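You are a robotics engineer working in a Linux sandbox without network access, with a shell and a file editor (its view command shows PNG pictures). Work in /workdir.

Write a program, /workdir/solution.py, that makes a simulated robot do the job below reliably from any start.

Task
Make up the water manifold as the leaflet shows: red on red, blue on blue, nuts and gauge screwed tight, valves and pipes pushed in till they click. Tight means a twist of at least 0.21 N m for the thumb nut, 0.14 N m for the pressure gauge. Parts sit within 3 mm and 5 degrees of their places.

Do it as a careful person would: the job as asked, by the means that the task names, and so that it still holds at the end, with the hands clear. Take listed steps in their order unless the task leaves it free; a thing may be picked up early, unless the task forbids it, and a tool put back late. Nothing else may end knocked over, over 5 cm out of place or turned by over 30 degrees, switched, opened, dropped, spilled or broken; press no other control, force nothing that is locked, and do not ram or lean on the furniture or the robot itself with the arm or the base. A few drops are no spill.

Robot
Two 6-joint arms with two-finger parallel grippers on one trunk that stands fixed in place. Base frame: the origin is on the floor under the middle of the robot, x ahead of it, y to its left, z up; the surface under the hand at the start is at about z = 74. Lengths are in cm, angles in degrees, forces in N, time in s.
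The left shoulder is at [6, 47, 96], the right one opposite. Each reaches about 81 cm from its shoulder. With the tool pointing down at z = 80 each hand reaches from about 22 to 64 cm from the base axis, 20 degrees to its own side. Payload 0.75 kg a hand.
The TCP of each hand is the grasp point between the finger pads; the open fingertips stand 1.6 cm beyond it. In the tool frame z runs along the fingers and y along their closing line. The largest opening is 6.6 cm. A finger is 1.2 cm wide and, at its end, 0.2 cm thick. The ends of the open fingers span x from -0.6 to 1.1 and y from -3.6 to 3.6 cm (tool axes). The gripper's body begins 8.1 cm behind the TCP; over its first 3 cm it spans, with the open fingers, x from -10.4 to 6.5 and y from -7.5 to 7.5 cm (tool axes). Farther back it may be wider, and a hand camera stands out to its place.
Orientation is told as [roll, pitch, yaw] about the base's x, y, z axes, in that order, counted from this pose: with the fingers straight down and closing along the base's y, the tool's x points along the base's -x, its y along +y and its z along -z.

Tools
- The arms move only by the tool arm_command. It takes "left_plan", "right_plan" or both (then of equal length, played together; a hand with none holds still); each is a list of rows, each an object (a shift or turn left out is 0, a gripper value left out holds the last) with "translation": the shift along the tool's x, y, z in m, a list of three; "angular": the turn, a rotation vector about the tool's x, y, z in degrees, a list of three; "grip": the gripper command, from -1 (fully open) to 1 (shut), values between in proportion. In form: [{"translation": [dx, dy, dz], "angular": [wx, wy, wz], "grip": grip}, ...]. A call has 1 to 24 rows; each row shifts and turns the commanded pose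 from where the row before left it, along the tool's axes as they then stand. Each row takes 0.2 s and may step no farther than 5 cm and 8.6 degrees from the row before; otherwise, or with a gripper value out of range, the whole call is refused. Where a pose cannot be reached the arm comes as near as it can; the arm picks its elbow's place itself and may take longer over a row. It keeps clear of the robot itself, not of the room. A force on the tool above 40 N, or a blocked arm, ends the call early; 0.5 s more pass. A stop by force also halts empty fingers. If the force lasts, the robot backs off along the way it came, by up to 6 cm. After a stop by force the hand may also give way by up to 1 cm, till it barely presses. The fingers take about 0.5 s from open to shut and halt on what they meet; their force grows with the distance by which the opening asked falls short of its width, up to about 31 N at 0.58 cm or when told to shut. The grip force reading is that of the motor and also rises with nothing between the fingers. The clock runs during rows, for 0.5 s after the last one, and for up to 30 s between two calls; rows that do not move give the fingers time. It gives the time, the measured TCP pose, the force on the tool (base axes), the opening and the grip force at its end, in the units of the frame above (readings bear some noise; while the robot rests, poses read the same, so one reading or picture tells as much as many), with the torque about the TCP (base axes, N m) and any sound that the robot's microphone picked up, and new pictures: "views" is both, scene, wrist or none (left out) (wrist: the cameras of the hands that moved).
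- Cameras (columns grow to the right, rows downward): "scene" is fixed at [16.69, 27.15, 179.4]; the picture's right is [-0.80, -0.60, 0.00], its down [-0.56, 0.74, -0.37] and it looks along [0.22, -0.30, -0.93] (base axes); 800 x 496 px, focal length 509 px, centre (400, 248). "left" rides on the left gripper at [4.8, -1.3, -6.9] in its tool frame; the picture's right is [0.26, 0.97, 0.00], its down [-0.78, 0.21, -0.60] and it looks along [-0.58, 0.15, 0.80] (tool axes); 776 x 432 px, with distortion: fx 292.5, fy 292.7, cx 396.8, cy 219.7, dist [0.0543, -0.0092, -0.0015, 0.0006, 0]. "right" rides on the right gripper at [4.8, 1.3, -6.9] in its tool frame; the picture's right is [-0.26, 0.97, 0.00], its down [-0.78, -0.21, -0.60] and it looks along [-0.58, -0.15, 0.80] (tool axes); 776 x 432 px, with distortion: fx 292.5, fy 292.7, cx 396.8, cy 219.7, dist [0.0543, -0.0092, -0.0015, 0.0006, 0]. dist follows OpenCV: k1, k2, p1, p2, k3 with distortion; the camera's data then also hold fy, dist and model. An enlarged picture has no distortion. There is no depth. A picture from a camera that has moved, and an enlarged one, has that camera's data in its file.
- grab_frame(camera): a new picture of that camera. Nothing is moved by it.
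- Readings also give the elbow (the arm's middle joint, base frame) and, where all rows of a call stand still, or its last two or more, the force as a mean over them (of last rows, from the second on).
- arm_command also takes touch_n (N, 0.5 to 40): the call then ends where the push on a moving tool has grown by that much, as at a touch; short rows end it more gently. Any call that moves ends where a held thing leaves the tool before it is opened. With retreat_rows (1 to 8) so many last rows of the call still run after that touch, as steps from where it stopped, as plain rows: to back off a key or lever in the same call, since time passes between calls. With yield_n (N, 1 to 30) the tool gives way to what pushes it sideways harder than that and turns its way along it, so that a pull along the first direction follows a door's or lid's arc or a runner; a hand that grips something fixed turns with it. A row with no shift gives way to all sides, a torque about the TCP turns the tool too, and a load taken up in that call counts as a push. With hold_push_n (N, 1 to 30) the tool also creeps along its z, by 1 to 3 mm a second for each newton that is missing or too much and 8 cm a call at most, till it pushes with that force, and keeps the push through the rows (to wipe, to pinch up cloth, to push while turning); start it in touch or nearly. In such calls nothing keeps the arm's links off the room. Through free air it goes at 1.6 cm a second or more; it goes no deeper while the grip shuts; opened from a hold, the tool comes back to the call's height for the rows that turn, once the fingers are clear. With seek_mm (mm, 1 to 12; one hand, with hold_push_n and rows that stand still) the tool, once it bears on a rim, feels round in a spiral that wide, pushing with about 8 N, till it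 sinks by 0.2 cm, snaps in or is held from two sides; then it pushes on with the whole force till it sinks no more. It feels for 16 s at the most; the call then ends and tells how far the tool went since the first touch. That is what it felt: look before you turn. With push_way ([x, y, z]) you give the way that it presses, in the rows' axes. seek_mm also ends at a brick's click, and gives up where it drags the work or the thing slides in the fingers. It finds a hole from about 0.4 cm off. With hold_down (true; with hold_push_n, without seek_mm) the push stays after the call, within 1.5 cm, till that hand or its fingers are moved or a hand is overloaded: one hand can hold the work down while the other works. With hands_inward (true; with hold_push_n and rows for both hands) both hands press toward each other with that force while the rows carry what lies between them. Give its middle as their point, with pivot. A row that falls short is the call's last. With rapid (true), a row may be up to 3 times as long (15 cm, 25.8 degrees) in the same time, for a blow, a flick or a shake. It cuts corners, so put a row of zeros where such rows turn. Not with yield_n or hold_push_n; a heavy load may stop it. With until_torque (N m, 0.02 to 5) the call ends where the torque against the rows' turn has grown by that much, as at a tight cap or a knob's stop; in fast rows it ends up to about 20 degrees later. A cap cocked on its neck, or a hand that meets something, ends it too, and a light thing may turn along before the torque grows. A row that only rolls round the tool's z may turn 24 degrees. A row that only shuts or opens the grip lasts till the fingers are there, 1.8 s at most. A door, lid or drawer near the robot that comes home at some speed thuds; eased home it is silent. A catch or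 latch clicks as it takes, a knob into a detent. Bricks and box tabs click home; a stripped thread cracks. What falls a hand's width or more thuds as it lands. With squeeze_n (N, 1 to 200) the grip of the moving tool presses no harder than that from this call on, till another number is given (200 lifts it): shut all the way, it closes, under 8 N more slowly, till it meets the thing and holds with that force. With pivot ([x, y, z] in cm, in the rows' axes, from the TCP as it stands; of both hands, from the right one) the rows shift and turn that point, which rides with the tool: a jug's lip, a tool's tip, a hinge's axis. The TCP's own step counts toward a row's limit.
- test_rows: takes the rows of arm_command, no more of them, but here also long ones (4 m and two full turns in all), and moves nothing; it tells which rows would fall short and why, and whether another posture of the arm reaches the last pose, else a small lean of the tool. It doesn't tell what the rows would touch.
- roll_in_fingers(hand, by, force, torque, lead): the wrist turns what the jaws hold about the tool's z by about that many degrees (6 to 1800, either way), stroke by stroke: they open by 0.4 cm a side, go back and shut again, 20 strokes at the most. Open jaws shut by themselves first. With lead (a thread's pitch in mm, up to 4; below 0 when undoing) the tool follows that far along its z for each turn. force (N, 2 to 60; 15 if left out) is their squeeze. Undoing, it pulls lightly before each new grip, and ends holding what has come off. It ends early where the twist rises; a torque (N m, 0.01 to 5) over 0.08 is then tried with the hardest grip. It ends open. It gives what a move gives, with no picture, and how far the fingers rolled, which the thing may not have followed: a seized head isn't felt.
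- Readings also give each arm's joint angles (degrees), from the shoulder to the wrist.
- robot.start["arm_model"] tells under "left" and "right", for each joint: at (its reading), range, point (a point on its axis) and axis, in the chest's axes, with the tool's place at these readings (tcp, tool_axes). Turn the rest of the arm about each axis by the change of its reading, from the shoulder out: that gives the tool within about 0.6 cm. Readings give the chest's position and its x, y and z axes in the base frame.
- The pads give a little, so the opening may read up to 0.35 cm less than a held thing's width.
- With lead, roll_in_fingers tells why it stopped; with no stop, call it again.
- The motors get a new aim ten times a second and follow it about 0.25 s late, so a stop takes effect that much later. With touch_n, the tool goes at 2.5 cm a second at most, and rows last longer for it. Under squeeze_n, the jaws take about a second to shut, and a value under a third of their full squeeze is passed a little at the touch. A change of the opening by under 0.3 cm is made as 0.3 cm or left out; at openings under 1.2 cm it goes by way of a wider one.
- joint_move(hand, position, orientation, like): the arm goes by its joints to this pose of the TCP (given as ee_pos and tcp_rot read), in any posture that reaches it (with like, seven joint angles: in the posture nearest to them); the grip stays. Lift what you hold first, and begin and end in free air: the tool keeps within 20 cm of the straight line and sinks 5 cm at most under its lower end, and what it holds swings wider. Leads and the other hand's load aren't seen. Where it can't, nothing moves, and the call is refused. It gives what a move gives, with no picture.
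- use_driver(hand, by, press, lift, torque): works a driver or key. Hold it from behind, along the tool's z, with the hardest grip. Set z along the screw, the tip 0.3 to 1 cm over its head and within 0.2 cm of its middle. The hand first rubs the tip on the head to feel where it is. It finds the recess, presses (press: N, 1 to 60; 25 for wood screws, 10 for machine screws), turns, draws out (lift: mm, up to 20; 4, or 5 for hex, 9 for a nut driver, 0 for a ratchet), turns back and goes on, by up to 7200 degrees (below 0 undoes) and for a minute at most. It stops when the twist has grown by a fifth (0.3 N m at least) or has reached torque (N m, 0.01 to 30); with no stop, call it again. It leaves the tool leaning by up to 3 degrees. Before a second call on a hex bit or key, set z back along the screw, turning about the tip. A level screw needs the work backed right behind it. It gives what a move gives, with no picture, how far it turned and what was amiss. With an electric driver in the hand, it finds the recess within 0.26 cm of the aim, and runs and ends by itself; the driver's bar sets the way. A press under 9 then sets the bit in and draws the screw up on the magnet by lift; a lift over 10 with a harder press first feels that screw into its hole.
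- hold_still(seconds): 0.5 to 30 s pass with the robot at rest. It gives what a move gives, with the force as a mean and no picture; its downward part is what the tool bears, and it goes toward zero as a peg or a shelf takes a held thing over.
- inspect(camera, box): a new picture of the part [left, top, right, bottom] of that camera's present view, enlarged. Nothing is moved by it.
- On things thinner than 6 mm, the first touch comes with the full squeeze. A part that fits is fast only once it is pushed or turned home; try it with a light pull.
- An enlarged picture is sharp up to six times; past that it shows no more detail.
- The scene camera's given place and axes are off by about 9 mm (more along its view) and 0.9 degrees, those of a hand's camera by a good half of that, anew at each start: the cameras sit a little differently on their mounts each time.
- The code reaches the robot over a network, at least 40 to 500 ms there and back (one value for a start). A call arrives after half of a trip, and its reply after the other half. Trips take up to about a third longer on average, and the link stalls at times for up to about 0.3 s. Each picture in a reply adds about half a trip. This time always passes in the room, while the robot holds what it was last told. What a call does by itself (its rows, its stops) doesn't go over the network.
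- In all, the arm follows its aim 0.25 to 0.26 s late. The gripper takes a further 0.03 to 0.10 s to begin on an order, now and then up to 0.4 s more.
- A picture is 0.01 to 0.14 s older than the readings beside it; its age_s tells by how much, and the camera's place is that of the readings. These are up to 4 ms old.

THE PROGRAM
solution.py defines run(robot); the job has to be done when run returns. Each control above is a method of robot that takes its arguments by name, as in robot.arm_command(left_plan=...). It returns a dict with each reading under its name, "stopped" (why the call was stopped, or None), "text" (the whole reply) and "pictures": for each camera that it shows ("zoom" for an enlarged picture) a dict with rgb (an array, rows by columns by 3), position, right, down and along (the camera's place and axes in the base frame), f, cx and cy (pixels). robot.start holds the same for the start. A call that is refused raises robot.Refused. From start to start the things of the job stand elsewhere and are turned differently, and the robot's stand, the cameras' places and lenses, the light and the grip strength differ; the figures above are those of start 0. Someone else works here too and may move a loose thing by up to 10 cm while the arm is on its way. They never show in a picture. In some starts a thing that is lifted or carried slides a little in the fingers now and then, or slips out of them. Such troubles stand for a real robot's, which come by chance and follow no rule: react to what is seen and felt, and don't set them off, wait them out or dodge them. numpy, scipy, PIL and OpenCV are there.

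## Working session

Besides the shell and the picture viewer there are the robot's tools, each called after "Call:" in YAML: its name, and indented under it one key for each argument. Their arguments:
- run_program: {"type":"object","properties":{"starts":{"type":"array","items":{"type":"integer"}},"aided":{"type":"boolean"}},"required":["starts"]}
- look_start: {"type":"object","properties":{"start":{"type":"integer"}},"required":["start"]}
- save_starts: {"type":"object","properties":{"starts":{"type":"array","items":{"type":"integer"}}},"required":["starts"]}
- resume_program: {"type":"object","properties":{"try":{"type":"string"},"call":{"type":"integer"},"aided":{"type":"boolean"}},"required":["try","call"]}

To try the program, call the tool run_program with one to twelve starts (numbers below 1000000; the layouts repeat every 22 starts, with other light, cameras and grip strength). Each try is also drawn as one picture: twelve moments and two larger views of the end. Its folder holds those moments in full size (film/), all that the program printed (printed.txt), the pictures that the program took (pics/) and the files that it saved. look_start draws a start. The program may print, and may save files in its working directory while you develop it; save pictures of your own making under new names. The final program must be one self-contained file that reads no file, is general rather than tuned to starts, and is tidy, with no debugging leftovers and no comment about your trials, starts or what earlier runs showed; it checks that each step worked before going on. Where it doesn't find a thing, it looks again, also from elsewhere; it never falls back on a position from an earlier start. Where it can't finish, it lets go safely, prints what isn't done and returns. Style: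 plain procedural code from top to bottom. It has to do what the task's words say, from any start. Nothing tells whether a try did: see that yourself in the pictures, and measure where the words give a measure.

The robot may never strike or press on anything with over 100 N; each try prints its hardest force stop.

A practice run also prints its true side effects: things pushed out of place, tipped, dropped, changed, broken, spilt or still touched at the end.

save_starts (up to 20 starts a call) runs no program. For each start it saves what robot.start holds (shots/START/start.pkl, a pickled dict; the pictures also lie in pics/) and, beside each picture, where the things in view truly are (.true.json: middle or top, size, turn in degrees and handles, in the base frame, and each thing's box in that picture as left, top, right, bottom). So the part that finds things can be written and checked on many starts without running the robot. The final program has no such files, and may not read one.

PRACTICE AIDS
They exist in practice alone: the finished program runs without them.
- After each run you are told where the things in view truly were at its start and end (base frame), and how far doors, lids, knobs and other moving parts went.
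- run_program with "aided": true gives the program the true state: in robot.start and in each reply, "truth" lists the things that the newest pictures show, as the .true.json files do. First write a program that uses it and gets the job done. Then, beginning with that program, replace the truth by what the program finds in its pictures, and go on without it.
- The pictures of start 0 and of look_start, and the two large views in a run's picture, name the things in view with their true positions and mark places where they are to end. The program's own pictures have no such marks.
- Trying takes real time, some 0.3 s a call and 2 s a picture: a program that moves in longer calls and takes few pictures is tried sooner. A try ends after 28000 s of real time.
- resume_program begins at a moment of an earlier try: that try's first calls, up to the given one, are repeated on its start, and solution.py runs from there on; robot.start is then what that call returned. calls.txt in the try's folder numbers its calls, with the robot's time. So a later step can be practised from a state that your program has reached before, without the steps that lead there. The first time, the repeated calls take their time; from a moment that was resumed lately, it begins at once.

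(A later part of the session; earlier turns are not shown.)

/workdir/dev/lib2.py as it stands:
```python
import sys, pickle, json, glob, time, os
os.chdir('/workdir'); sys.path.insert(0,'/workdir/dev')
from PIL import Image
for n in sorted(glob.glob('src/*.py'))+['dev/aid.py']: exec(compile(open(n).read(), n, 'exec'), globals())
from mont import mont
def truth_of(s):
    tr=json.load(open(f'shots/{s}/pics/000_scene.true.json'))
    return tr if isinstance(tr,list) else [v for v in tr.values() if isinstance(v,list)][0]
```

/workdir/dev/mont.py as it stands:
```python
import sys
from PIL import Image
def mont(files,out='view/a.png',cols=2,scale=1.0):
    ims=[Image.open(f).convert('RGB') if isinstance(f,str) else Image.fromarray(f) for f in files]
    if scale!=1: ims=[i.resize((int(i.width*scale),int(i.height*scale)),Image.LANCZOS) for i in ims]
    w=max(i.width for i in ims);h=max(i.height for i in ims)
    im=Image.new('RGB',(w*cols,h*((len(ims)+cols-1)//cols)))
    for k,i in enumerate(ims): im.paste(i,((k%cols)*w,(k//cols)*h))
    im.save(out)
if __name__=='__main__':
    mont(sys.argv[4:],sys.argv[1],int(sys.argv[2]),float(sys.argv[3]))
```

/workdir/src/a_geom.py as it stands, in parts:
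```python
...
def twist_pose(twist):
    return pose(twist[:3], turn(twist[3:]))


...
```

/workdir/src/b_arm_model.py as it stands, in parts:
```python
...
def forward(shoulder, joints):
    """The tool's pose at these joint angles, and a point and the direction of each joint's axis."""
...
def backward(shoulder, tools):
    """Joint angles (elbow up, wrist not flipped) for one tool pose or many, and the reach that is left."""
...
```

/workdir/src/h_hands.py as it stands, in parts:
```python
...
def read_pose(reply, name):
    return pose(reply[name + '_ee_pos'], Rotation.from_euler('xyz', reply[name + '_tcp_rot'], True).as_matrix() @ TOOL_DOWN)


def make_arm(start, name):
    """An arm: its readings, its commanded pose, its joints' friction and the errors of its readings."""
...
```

```bash
cd /workdir && cat > dev/m8.py <<'EOF'
__import__('sys').path.insert(0,'/workdir/dev')
from lib2 import *
L=pickle.load(open(sorted(glob.glob('runs/*/z.pkl'))[-1],'rb'))
st=pickle.load(open('shots/0/start.pkl','rb')); a=make_arm(st,'right'); cmd=a.command; q0=a.joints; c0=q0
for i,(n,k,r) in enumerate(L):
    if 'right_plan' not in k: continue
    for row in k['right_plan']: cmd=cmd@twist_pose(np.r_[np.array(row['translation'])*100,row['angular']])
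    q=backward(a.shoulder,read_pose(r,'right'))[0]; c=backward(a.shoulder,cmd)[0]
    T,p,ax=forward(a.shoulder,q); F=np.array(r.get('right_mean force',r['right_force']))
    tau=-np.array([np.cross(p[4]-p[j],F)@ax[j]/100 for j in range(3)])
    if len(L)-85<i<len(L)-60 or (i>=len(L)-60 and len(k['right_plan'])==3 and i<len(L)-20): print(i,'dq',q-q0,'lag',c-q,'tau',tau)
    q0,c0=q,c
EOF
python3 dev/m8.py
```

```text
85 dq [-0.   -0.44 -0.2  -0.31 -0.45 -0.05] lag [-0.16 -1.57 -0.23  0.15 -0.1  -0.35] tau [-0.2  -2.99 -0.23]
86 dq [-0.05  0.2   0.01  0.34  0.59 -0.11] lag [-0.13  0.43  0.39  0.21  0.04 -0.26] tau [-0.15  1.64  1.19]
87 dq [-0.1  -0.28  0.5   0.04 -0.02 -0.22] lag [-0.02 -1.63  0.47 -0.02 -0.46  0.  ] tau [ 0.27 -2.81  1.19]
88 dq [ 0.11 -0.12  0.14 -0.14 -0.53  0.18] lag [ 0.12 -1.57  0.34 -0.04 -0.31  0.11] tau [ 0.2  -2.34  1.23]
89 dq [ 0.12  0.03 -0.1  -0.25  0.27  0.24] lag [-0.01  0.51 -0.25  0.2   0.07 -0.03] tau [ 0.3   1.37 -0.82]
90 dq [-0.05 -0.32  0.5   0.12 -0.28 -0.11] lag [-0.16 -1.49  0.4   0.3  -0.33 -0.34] tau [-0.28 -3.14  1.29]
91 dq [-0.17  0.06 -0.08  0.49 -0.17 -0.41] lag [-0.04  0.54 -0.23 -0.09 -0.18  0.07] tau [-0.15  1.49  0.24]
92 dq [ 0.16 -0.01  0.04 -0.45  0.07  0.18] lag [ 0.21  0.57 -0.26 -0.37  0.16  0.21] tau [ 0.2   1.69 -1.73]
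93 dq [ 0.18  0.17 -0.16 -0.17  0.19  0.36] lag [-0.01  0.52 -0.4   0.14  0.24  0.08] tau [ 0.22  1.44 -0.88]
94 dq [-0.02 -0.02 -0.16  0.02 -0.02 -0.13] lag [-0.23  0.53 -0.41  0.35  0.34 -0.24] tau [-0.09  1.36 -1.57]
95 dq [-0.12  0.11 -0.23  0.1   0.51  0.03] lag [-0.33  0.43 -0.19  0.47 -0.05 -0.26] tau [-0.33  1.42 -1.82]
96 dq [-0.12 -0.17  0.14  0.19 -0.37  0.08] lag [-0.25 -1.69  0.47  0.38 -0.49 -0.34] tau [-0.56 -2.82  0.94]
97 dq [ 0.3  -0.2   0.11 -0.32 -0.01  0.06] lag [-0.02 -1.68  0.61  0.23 -0.   -0.37] tau [-0.   -3.69  0.67]
98 dq [-0.45 -0.05  0.22  0.66  0.03 -0.77] lag [-0.03 -1.62  0.54 -0.05  0.03  0.25] tau [-0.28 -3.51  0.86]
99 dq [-0.02  0.26 -0.93 -0.46  0.68  0.79] lag [-0.1   0.46 -0.14 -0.02 -0.1   0.06] tau [-0.09  1.22 -1.97]
100 dq [ 0.02 -0.45  0.72  0.13 -0.77 -0.14] lag [-0.23 -1.3   0.02  0.02  0.06 -0.38] tau [ 0.02 -2.26  1.83]
101 dq [-0.16  0.24 -0.39 -0.    0.65 -0.55] lag [-0.17  0.6  -0.36 -0.09  0.14 -0.22] tau [-0.12  0.99 -1.95]
102 dq [-0.01  0.67 -0.93  0.    0.35 -0.01] lag [ 0.04  0.46 -0.27 -0.15  0.09  0.33] tau [-0.02  1.39 -1.96]
103 dq [ 0.24 -0.16  0.02 -0.22  0.15  0.63] lag [-0.05 -1.42  0.17  0.01 -0.19 -0.05] tau [ 0.13 -2.76  1.25]
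104 dq [-0.26  0.    0.01  0.24 -0.02 -0.77] lag [-0.14 -1.4   0.29  0.06 -0.36 -0.  ] tau [ 0.04 -2.73  0.29]
105 dq [ 0.26  0.01 -0.67  0.    0.56  0.55] lag [ 0.11 -1.53  0.17 -0.13 -0.31  0.18] tau [ 0.45 -2.59  0.92]
106 dq [ 0.16 -0.37  0.63 -0.15 -0.56  0.23] lag [ 0.11 -1.43  0.11 -0.13 -0.05  0.07] tau [ 0.5  -2.6   1.65]
107 dq [ 0.02 -0.02  0.05 -0.08 -0.03 -0.14] lag [ 0.09  0.72 -0.5  -0.03  0.42 -0.08] tau [-0.06  1.22 -0.43]
108 dq [ 0.04 -0.02  0.02 -0.12  0.1   0.09] lag [-0.05 -0.25 -0.25  0.1   0.1  -0.1 ] tau [-0.07  0.04  1.18]
110 dq [0. 0. 0. 0. 0. 0.] lag [-0.05 -0.18 -0.36  0.1   0.14 -0.1 ] tau [-0.   -0.24  0.46]
112 dq [0. 0. 0. 0. 0. 0.] lag [-0.05 -0.11 -0.48  0.1   0.19 -0.1 ] tau [ 0.17  0.25 -0.7 ]
114 dq [0. 0. 0. 0. 0. 0.] lag [-0.05 -0.03 -0.6   0.1   0.23 -0.1 ] tau [ 0.13  0.04 -0.78]
116 dq [ 0.   -0.06  0.11 -0.   -0.15  0.  ] lag [-0.05  0.06 -0.65  0.1   0.3  -0.09] tau [ 0.14  0.36 -1.63]
118 dq [0. 0. 0. 0. 0. 0.] lag [-0.05  0.13 -0.77  0.1   0.34 -0.09] tau [ 0.12  0.32 -1.67]
120 dq [0. 0. 0. 0. 0. 0.] lag [-0.05  0.06 -0.65  0.1   0.3  -0.09] tau [ 0.09  0.42 -1.63]
122 dq [0. 0. 0. 0. 0. 0.] lag [-0.05 -0.02 -0.54  0.1   0.25 -0.09] tau [ 0.12  0.   -1.42]
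124 dq [0. 0. 0. 0. 0. 0.] lag [-0.05 -0.09 -0.42  0.1   0.21 -0.09] tau [ 0.02  0.17 -1.32]
126 dq [ 0.01  0.01 -0.01 -0.    0.    0.01] lag [-0.06 -0.17 -0.29  0.1   0.16 -0.11] tau [ 0.09 -0.16 -0.18]
128 dq [0. 0. 0. 0. 0. 0.] lag [-0.06 -0.25 -0.17  0.1   0.12 -0.1 ] tau [ 0.08 -0.27 -0.18]
130 dq [0. 0. 0. 0. 0. 0.] lag [-0.06 -0.32 -0.05  0.1   0.07 -0.1 ] tau [-0.11 -0.43  1.08]
132 dq [0. 0. 0. 0. 0. 0.] lag [-0.05 -0.39  0.05  0.1   0.03 -0.09] tau [ 0.07 -0.41  1.1 ]
134 dq [0. 0. 0. 0. 0. 0.] lag [-0.05 -0.46  0.17  0.1  -0.01 -0.09] tau [-0.14 -0.43  1.09]
136 dq [0. 0. 0. 0. 0. 0.] lag [-0.07 -0.6   0.14  0.1  -0.14 -0.12] tau [ 0.09 -0.86  1.69]
138 dq [ 0.   -0.02  0.03 -0.   -0.01  0.  ] lag [-0.07 -0.65  0.23  0.1  -0.18 -0.12] tau [ 0.06 -0.78  1.64]
140 dq [0. 0. 0. 0. 0. 0.] lag [-0.07 -0.58  0.11  0.1  -0.13 -0.12] tau [ 0.1  -0.89  1.56]
142 dq [0. 0. 0. 0. 0. 0.] lag [-0.07 -0.51 -0.    0.1  -0.09 -0.12] tau [ 0.17 -0.88  1.62]
144 dq [0. 0. 0. 0. 0. 0.] lag [-0.07 -0.43 -0.12  0.1  -0.05 -0.12] tau [-0.04 -0.35  0.93]
146 dq [0. 0. 0. 0. 0. 0.] lag [-0.07 -0.36 -0.24  0.1  -0.   -0.12] tau [ 0.04 -0.43  0.8 ]
148 dq [0. 0. 0. 0. 0. 0.] lag [-0.07 -0.28 -0.36  0.1   0.04 -0.12] tau [-0.   -0.19 -0.39]
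```

```bash
cd /workdir && ls -la . src dev runs && wc -l src/*.py && cat dev/build.sh
```

```text
.:
total 88
drwxr-xr-x  9 agent agent  4096 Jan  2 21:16 .
drwxr-xr-x 22 root  root   4096 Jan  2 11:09 ..
drwxr-xr-x  2 agent agent  4096 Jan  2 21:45 dev
drwxr-xr-x  2 agent agent  4096 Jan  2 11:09 pics
drwxr-xr-x 12 agent agent  4096 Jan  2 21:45 runs
drwxr-xr-x 22 agent agent  4096 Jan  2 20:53 shots
-rw-r--r--  1 agent agent 44384 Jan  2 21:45 solution.py
drwxr-xr-x  2 agent agent  4096 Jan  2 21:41 src
drwxr-xr-x  3 agent agent  4096 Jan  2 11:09 start0
-rw-r--r--  1 agent agent  1096 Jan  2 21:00 tab.py
drwxr-xr-x  2 agent agent  4096 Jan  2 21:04 view

dev:
total 96
drwxr-xr-x 2 agent agent 4096 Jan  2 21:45 .
drwxr-xr-x 9 agent agent 4096 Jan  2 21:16 ..
-rw-r--r-- 1 agent agent 1281 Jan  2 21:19 P.json
-rw-r--r-- 1 agent agent 2638 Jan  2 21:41 aid.py
-rw-r--r-- 1 agent agent 4100 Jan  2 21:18 ba.py
-rwxr-xr-x 1 agent agent  189 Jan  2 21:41 build.sh
-rw-r--r-- 1 agent agent 3078 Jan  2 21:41 e8.py
-rw-r--r-- 1 agent agent 1095 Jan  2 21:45 e9.py
-rw-r--r-- 1 agent agent 1039 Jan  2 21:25 lib.py
-rw-r--r-- 1 agent agent  419 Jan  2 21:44 lib2.py
-rw-r--r-- 1 agent agent 1783 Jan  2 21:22 m1.py
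-rw-r--r-- 1 agent agent  985 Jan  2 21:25 m2.py
-rw-r--r-- 1 agent agent 1780 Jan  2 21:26 m3.py
-rw-r--r-- 1 agent agent 1397 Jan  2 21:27 m4.py
-rw-r--r-- 1 agent agent  855 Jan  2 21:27 m5.py
-rw-r--r-- 1 agent agent  549 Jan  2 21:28 m6.py
-rw-r--r-- 1 agent agent 2026 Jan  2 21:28 m7.py
-rw-r--r-- 1 agent agent  801 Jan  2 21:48 m8.py
-rw-r--r-- 1 agent agent  587 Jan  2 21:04 mont.py
-rw-r--r-- 1 agent agent 5019 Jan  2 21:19 pshapes.py
-rw-r--r-- 1 agent agent 1330 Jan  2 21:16 w0.py
-rw-r--r-- 1 agent agent 2411 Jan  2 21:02 x0.py

runs:
total 48
drwxr-xr-x 12 agent agent 4096 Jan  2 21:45 .
drwxr-xr-x  9 agent agent 4096 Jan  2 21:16 ..
drwxr-xr-x  4 agent agent 4096 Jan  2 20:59 002_start0
drwxr-xr-x  4 agent agent 4096 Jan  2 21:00 003_start11
drwxr-xr-x  4 agent agent 4096 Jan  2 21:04 004_start0
drwxr-xr-x  4 agent agent 4096 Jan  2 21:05 005_start0
drwxr-xr-x  4 agent agent 4096 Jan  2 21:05 005_start22
drwxr-xr-x  4 agent agent 4096 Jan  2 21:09 006_start0
drwxr-xr-x  4 agent agent 4096 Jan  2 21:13 007_start0
drwxr-xr-x  4 agent agent 4096 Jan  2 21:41 008_start0
drwxr-xr-x  4 agent agent 4096 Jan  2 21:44 009_start0
drwxr-xr-x  4 agent agent 4096 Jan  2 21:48 010_start0

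src:
total 56
drwxr-xr-x 2 agent agent  4096 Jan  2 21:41 .
drwxr-xr-x 9 agent agent  4096 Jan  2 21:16 ..
-rw-r--r-- 1 agent agent  2159 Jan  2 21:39 a_geom.py
-rw-r--r-- 1 agent agent  2640 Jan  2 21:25 b_arm_model.py
-rw-r--r-- 1 agent agent  6302 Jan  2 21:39 c_rays.py
-rw-r--r-- 1 agent agent  6570 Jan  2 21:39 d_parts.py
-rw-r--r-- 1 agent agent 11989 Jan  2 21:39 e_fit.py
-rw-r--r-- 1 agent agent 10991 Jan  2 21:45 h_hands.py
   83 src/a_geom.py
   52 src/b_arm_model.py
  121 src/c_rays.py
  142 src/d_parts.py
  214 src/e_fit.py
  231 src/h_hands.py
  843 total
#!/bin/bash
# usage: build.sh [extra dev files...]
cd /workdir; cat src/*.py "$@" > solution.py; python3 -c "import ast;ast.parse(open('/workdir/solution.py').read())" && wc -l solution.py
```

```bash
cd /workdir && cat src/a_geom.py src/b_arm_model.py src/c_rays.py
```

```text
"""Assembles the water manifold of the leaflet with two arms.

Every part has a small solid model. The models are fitted to the edges in the pictures: in the scene camera to
find the parts, in the hand cameras to find where the hand and the part in it truly are. Lengths are in cm.
"""
from functools import cache
from types import SimpleNamespace as Record

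import cv2
import numpy as np
from scipy.spatial import ConvexHull
from scipy.spatial.transform import Rotation

# ---------------------------------------------------------------- poses

X, Y, Z = np.eye(3)


def unit(v):
    return np.asarray(v, float) / np.linalg.norm(v, axis=-1, keepdims=True)


def turn(vector):
    """Rotation matrix of a rotation vector in degrees."""
    return cv2.Rodrigues(np.radians(np.asarray(vector, float)))[0]


def turn_vector(rotation):
    return Rotation.from_matrix(rotation).as_rotvec(degrees=True)


def pose(position=(0, 0, 0), rotation=np.eye(3)):
    matrix = np.eye(4)
    matrix[:3, :3], matrix[:3, 3] = rotation, position
    return matrix


def flat_pose(x, y, z, yaw=0.0):
    return pose((x, y, z), turn(Z * yaw))


def inverse(matrix):
    return pose(-matrix[:3, :3].T @ matrix[:3, 3], matrix[:3, :3].T)


def apply(matrix, points):
    return np.asarray(points) @ matrix[:3, :3].T + matrix[:3, 3]


def shifted(matrix, shift):
    return pose(matrix[:3, 3] + shift, matrix[:3, :3])


def twist_pose(twist):
    return pose(twist[:3], turn(twist[3:]))


def pose_twist(matrix):
    return np.r_[matrix[:3, 3], turn_vector(matrix[:3, :3])]


def about(frame, twist):
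    """The move that shifts and turns things by a twist that is given in the frame's axes."""
    return frame @ twist_pose(twist) @ inverse(frame)


def yaw_of(matrix):
    return np.degrees(np.arctan2(matrix[1, 0], matrix[0, 0]))


def wrap(angle, period=360.0):
    return (angle + period / 2) % period - period / 2


def angle_between(a, b):
    return np.degrees(np.arccos(np.clip(unit(a) @ unit(b), -1, 1)))


def gap(a, b):
    """Distance and angle between two poses."""
    return np.linalg.norm(a[:3, 3] - b[:3, 3]), np.linalg.norm(turn_vector(a[:3, :3].T @ b[:3, :3]))


# ---------------------------------------------------------------- the arm's geometry

TOOL_DOWN = np.diag([-1.0, 1.0, -1.0])
JOINT_LOW, JOINT_HIGH = np.array([-175, -104, 2, -175, -105, -175]), np.array([175, 70, 178, 175, 126, 175])
UPPER_ARM, UPPER_BEND, FOREARM, HAND_LENGTH = 30.6, 11.3, 30.0, 20.0


def tool_rotation(azimuth, lean=0.0):
    """The tool pointing down, its camera behind it as seen along the azimuth, and its tip leaning that way."""
    return turn(Z * azimuth) @ turn(Y * -lean) @ TOOL_DOWN


def forward(shoulder, joints):
    """The tool's pose at these joint angles, and a point and the direction of each joint's axis."""
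    frame, points, axes = pose(shoulder), [], []
    bends = joints + np.array([0, UPPER_BEND, -UPPER_BEND, 0, 0, 0])
    for axis, angle, length in zip((Z, Y, Y, Z, Y, Z), bends, (0, UPPER_ARM, FOREARM, 0, HAND_LENGTH, 0)):
        points.append(frame[:3, 3])
        axes.append(frame[:3, :3] @ axis)
        frame = frame @ pose(rotation=turn(axis * angle)) @ pose(Z * length)
    return frame, np.array(points), np.array(axes)


def jacobian(shoulder, joints):
    """The tool's shift and turn, in the base's axes, for one degree of each joint."""
    tool, points, axes = forward(shoulder, joints)
    return np.r_[np.radians(np.cross(axes, tool[:3, 3] - points)).T, axes.T]


def backward(shoulder, tools):
    """Joint angles (elbow up, wrist not flipped) for one tool pose or many, and the reach that is left."""
    wrist = tools[..., :3, 3] - HAND_LENGTH * tools[..., :3, 2] - shoulder
    away = np.linalg.norm(wrist, axis=-1)
    waist = np.arctan2(wrist[..., 1], wrist[..., 0])
    elbow = np.arccos(np.clip((away ** 2 - UPPER_ARM ** 2 - FOREARM ** 2) / (2 * UPPER_ARM * FOREARM), -1, 1))
    upper = np.arccos(wrist[..., 2] / away) - np.arctan2(FOREARM * np.sin(elbow), UPPER_ARM + FOREARM * np.cos(elbow))
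    forearm = Rotation.from_euler('ZY', np.stack([waist, upper + elbow], -1)).as_matrix()
    rest = np.swapaxes(forearm, -1, -2) @ tools[..., :3, :3]
    angles = np.stack([waist, upper, elbow, np.arctan2(rest[..., 1, 2], rest[..., 0, 2]),
                       np.arccos(np.clip(rest[..., 2, 2], -1, 1)), np.arctan2(rest[..., 2, 1], -rest[..., 2, 0])], -1)
    return np.degrees(angles) - np.array([0, UPPER_BEND, -UPPER_BEND, 0, 0, 0]), UPPER_ARM + FOREARM - away


def base_twist(start, end):
    """The shift and turn from one pose to another, in the base's axes."""
    return np.r_[end[:3, 3] - start[:3, 3], turn_vector(end[:3, :3] @ start[:3, :3].T)]


def twisted(matrix, twist):
    return pose(matrix[:3, 3] + twist[:3], turn(twist[3:]) @ matrix[:3, :3])


# ---------------------------------------------------------------- solid models

WOOD, RED, BLUE, BRASS, COPPER, WHITE, BLACK, STEEL, HOLE, BORE, HAND, SILVER, PAPER, ANY = range(14)
ALONG_X, ALONG_Y = turn(Y * 90), turn(X * -90)


def lathe(profile, at=(0, 0, 0), axes=np.eye(3)):
    """A solid of revolution from rows (radius, height, material of the surface up to the next row)."""
    return 'lathe', pose(at, axes), profile


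def prism(outline, bottom, top, material, at=(0, 0, 0), axes=np.eye(3), top_outline=None):
    low = np.c_[outline, [bottom] * len(outline)]
    high = np.c_[outline if top_outline is None else top_outline, [top] * len(outline)]
    return 'prism', pose(at, axes), (low, high, material)


def rectangle(x, y):
    return [(x[0], y[0]), (x[1], y[0]), (x[1], y[1]), (x[0], y[1])]


def box(x, y, z, material):
    return prism(rectangle(x, y), *z, material)


def polygon(sides, radius, phase=0.0):
    angles = np.radians(phase + np.arange(sides) * 360 / sides)
    return radius * np.c_[np.cos(angles), np.sin(angles)]


def steps(length, spacing=0.12):
    count = max(2, int(length / spacing + 0.37))
    return (np.arange(count) + 0.5) / count


def make_shape(solids):
    """Turns solids into surfaces for casting rays and into points along their sharp edges."""
    bands, planes, materials, edges, corners = [], [], [], [np.zeros((0, 6))], []
    for kind, frame, data in solids:
        if kind == 'lathe':
            for (r0, z0, material), (r1, z1, _) in zip(data, data[1:]):
                bands.append([*frame[:3, 3], *frame[:3, 2], r0, z0, r1, z1 + 1e-4 * (z0 == z1), material])
            for radius, height, _ in data:
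                corners += list(apply(frame, np.c_[polygon(4, radius * 1.42), [height] * 4]))
                if radius > 0:
                    angles = 2 * np.pi * steps(2 * np.pi * radius)
                    ring = np.c_[np.cos(angles), np.sin(angles), 0 * angles]
                    edges.append(np.c_[apply(frame, radius * ring + Z * height), np.cross(Z, ring) @ frame[:3, :3].T])
            continue
        low, high = apply(frame, data[0]), apply(frame, data[1])
        for starts, ends in ((low, np.roll(low, 1, 0)), (high, np.roll(high, 1, 0)), (low, high)):
            for a, b in zip(starts, ends):
                along = steps(np.linalg.norm(b - a))[:, None]
                edges.append(np.c_[a + along * (b - a), np.tile(unit(b - a), (len(along), 1))])
        planes.append(np.unique(ConvexHull(np.r_[low, high]).equations.round(5), axis=0))
        materials.append(data[2])
        corners += [*low, *high]
    most = max([len(p) for p in planes], default=1)
    planes = np.array([np.resize(p, (most, 4)) for p in planes]).reshape(-1, most, 4)
    return Record(bands=np.array(bands).reshape(-1, 11), planes=planes, materials=np.array(materials, int),
                  edges=np.concatenate(edges), low=np.min(corners, 0), high=np.max(corners, 0))


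def hit_shape(shape, eye, rays):
    """Distance to the first surface along each unit ray, in the shape's frame, and that surface's material."""
    distances = []
    if len(shape.bands):
        offset, axis = eye - shape.bands[:, :3], shape.bands[:, 3:6]
        r0, z0, r1, z1 = shape.bands[:, 6:10].T
        slope, height, climb = (r1 - r0) / (z1 - z0), (offset * axis).sum(1), rays @ axis.T
        radius = r0 + slope * (height - z0)
        a = 1 - climb ** 2 * (1 + slope ** 2)
        b = rays @ offset.T - climb * (height + slope * radius)
        root = np.sqrt(b * b - a * ((offset ** 2).sum(1) - height ** 2 - radius ** 2))
        both = np.stack([(-b - root) / a, (root - b) / a])
        level = height + both * climb
        distances.append(np.where((both > 0) & ((level - z0) * (level - z1) <= 0), both, np.inf).min(0))
    if len(shape.planes):
        closing = np.einsum('kmi,ni->mnk', shape.planes[..., :3], rays, optimize=True)
        crossing = -(shape.planes[..., :3] @ eye + shape.planes[..., 3]).T[:, None] / closing
        enter = np.where(closing < 0, crossing, -np.inf).max(0)
        leave = np.where(closing >= 0, crossing, np.inf).min(0)
        distances.append(np.where((enter < leave) & (enter > 0), enter, np.inf))
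    distances = np.concatenate(distances, 1)
    first = distances.argmin(1)
    return distances[np.arange(len(rays)), first], np.r_[shape.bands[:, 10].astype(int), shape.materials][first]


def cast(things, eye, rays):
    """Distance, material and index of the first thing along each unit ray from the eye."""
    distance, material, owner = np.full(len(rays), np.inf), np.full(len(rays), ANY), np.full(len(rays), -1)
    with np.errstate(divide='ignore', invalid='ignore'):
        for index, thing in enumerate(things):
            local_eye, local = apply(inverse(thing.pose), eye), rays @ thing.pose[:3, :3]
            a, b = (thing.shape.low - local_eye) / local, (thing.shape.high - local_eye) / local
            enter, leave = np.minimum(a, b).max(1), np.maximum(a, b).min(1)
            near = np.flatnonzero((enter <= leave) & (leave > 0) & (enter < distance))
            if len(near):
                found, surface = hit_shape(thing.shape, local_eye, local[near])
                nearer = found < distance[near]
                near = near[nearer]
                distance[near], material[near], owner[near] = found[nearer], surface[nearer], index
    return distance, material, owner


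def outline_points(thing, eye):
    """Points and tangents along a thing's sharp edges and along the silhouettes of its cylinders."""
    local_eye, rows = apply(inverse(thing.pose), eye), [thing.shape.edges]
    for band in thing.shape.bands:
        centre, axis, (r0, z0, r1, z1) = band[:3], band[3:6], band[6:10]
        across = local_eye - centre - axis * ((local_eye - centre) @ axis)
        away = np.linalg.norm(across)
        if r0 == r1 and away > r0 * 1.05:
            along = (z0 + steps(abs(z1 - z0)) * (z1 - z0))[:, None] * axis + centre
            for side in (-1, 1):
                out = (across * r0 + side * np.sqrt(away ** 2 - r0 ** 2) * np.cross(axis, across)) / away ** 2
                rows.append(np.c_[along + r0 * out, np.tile(axis, (len(along), 1))])
    rows = np.concatenate(rows)
    return apply(thing.pose, rows[:, :3]), rows[:, 3:] @ thing.pose[:3, :3].T
```

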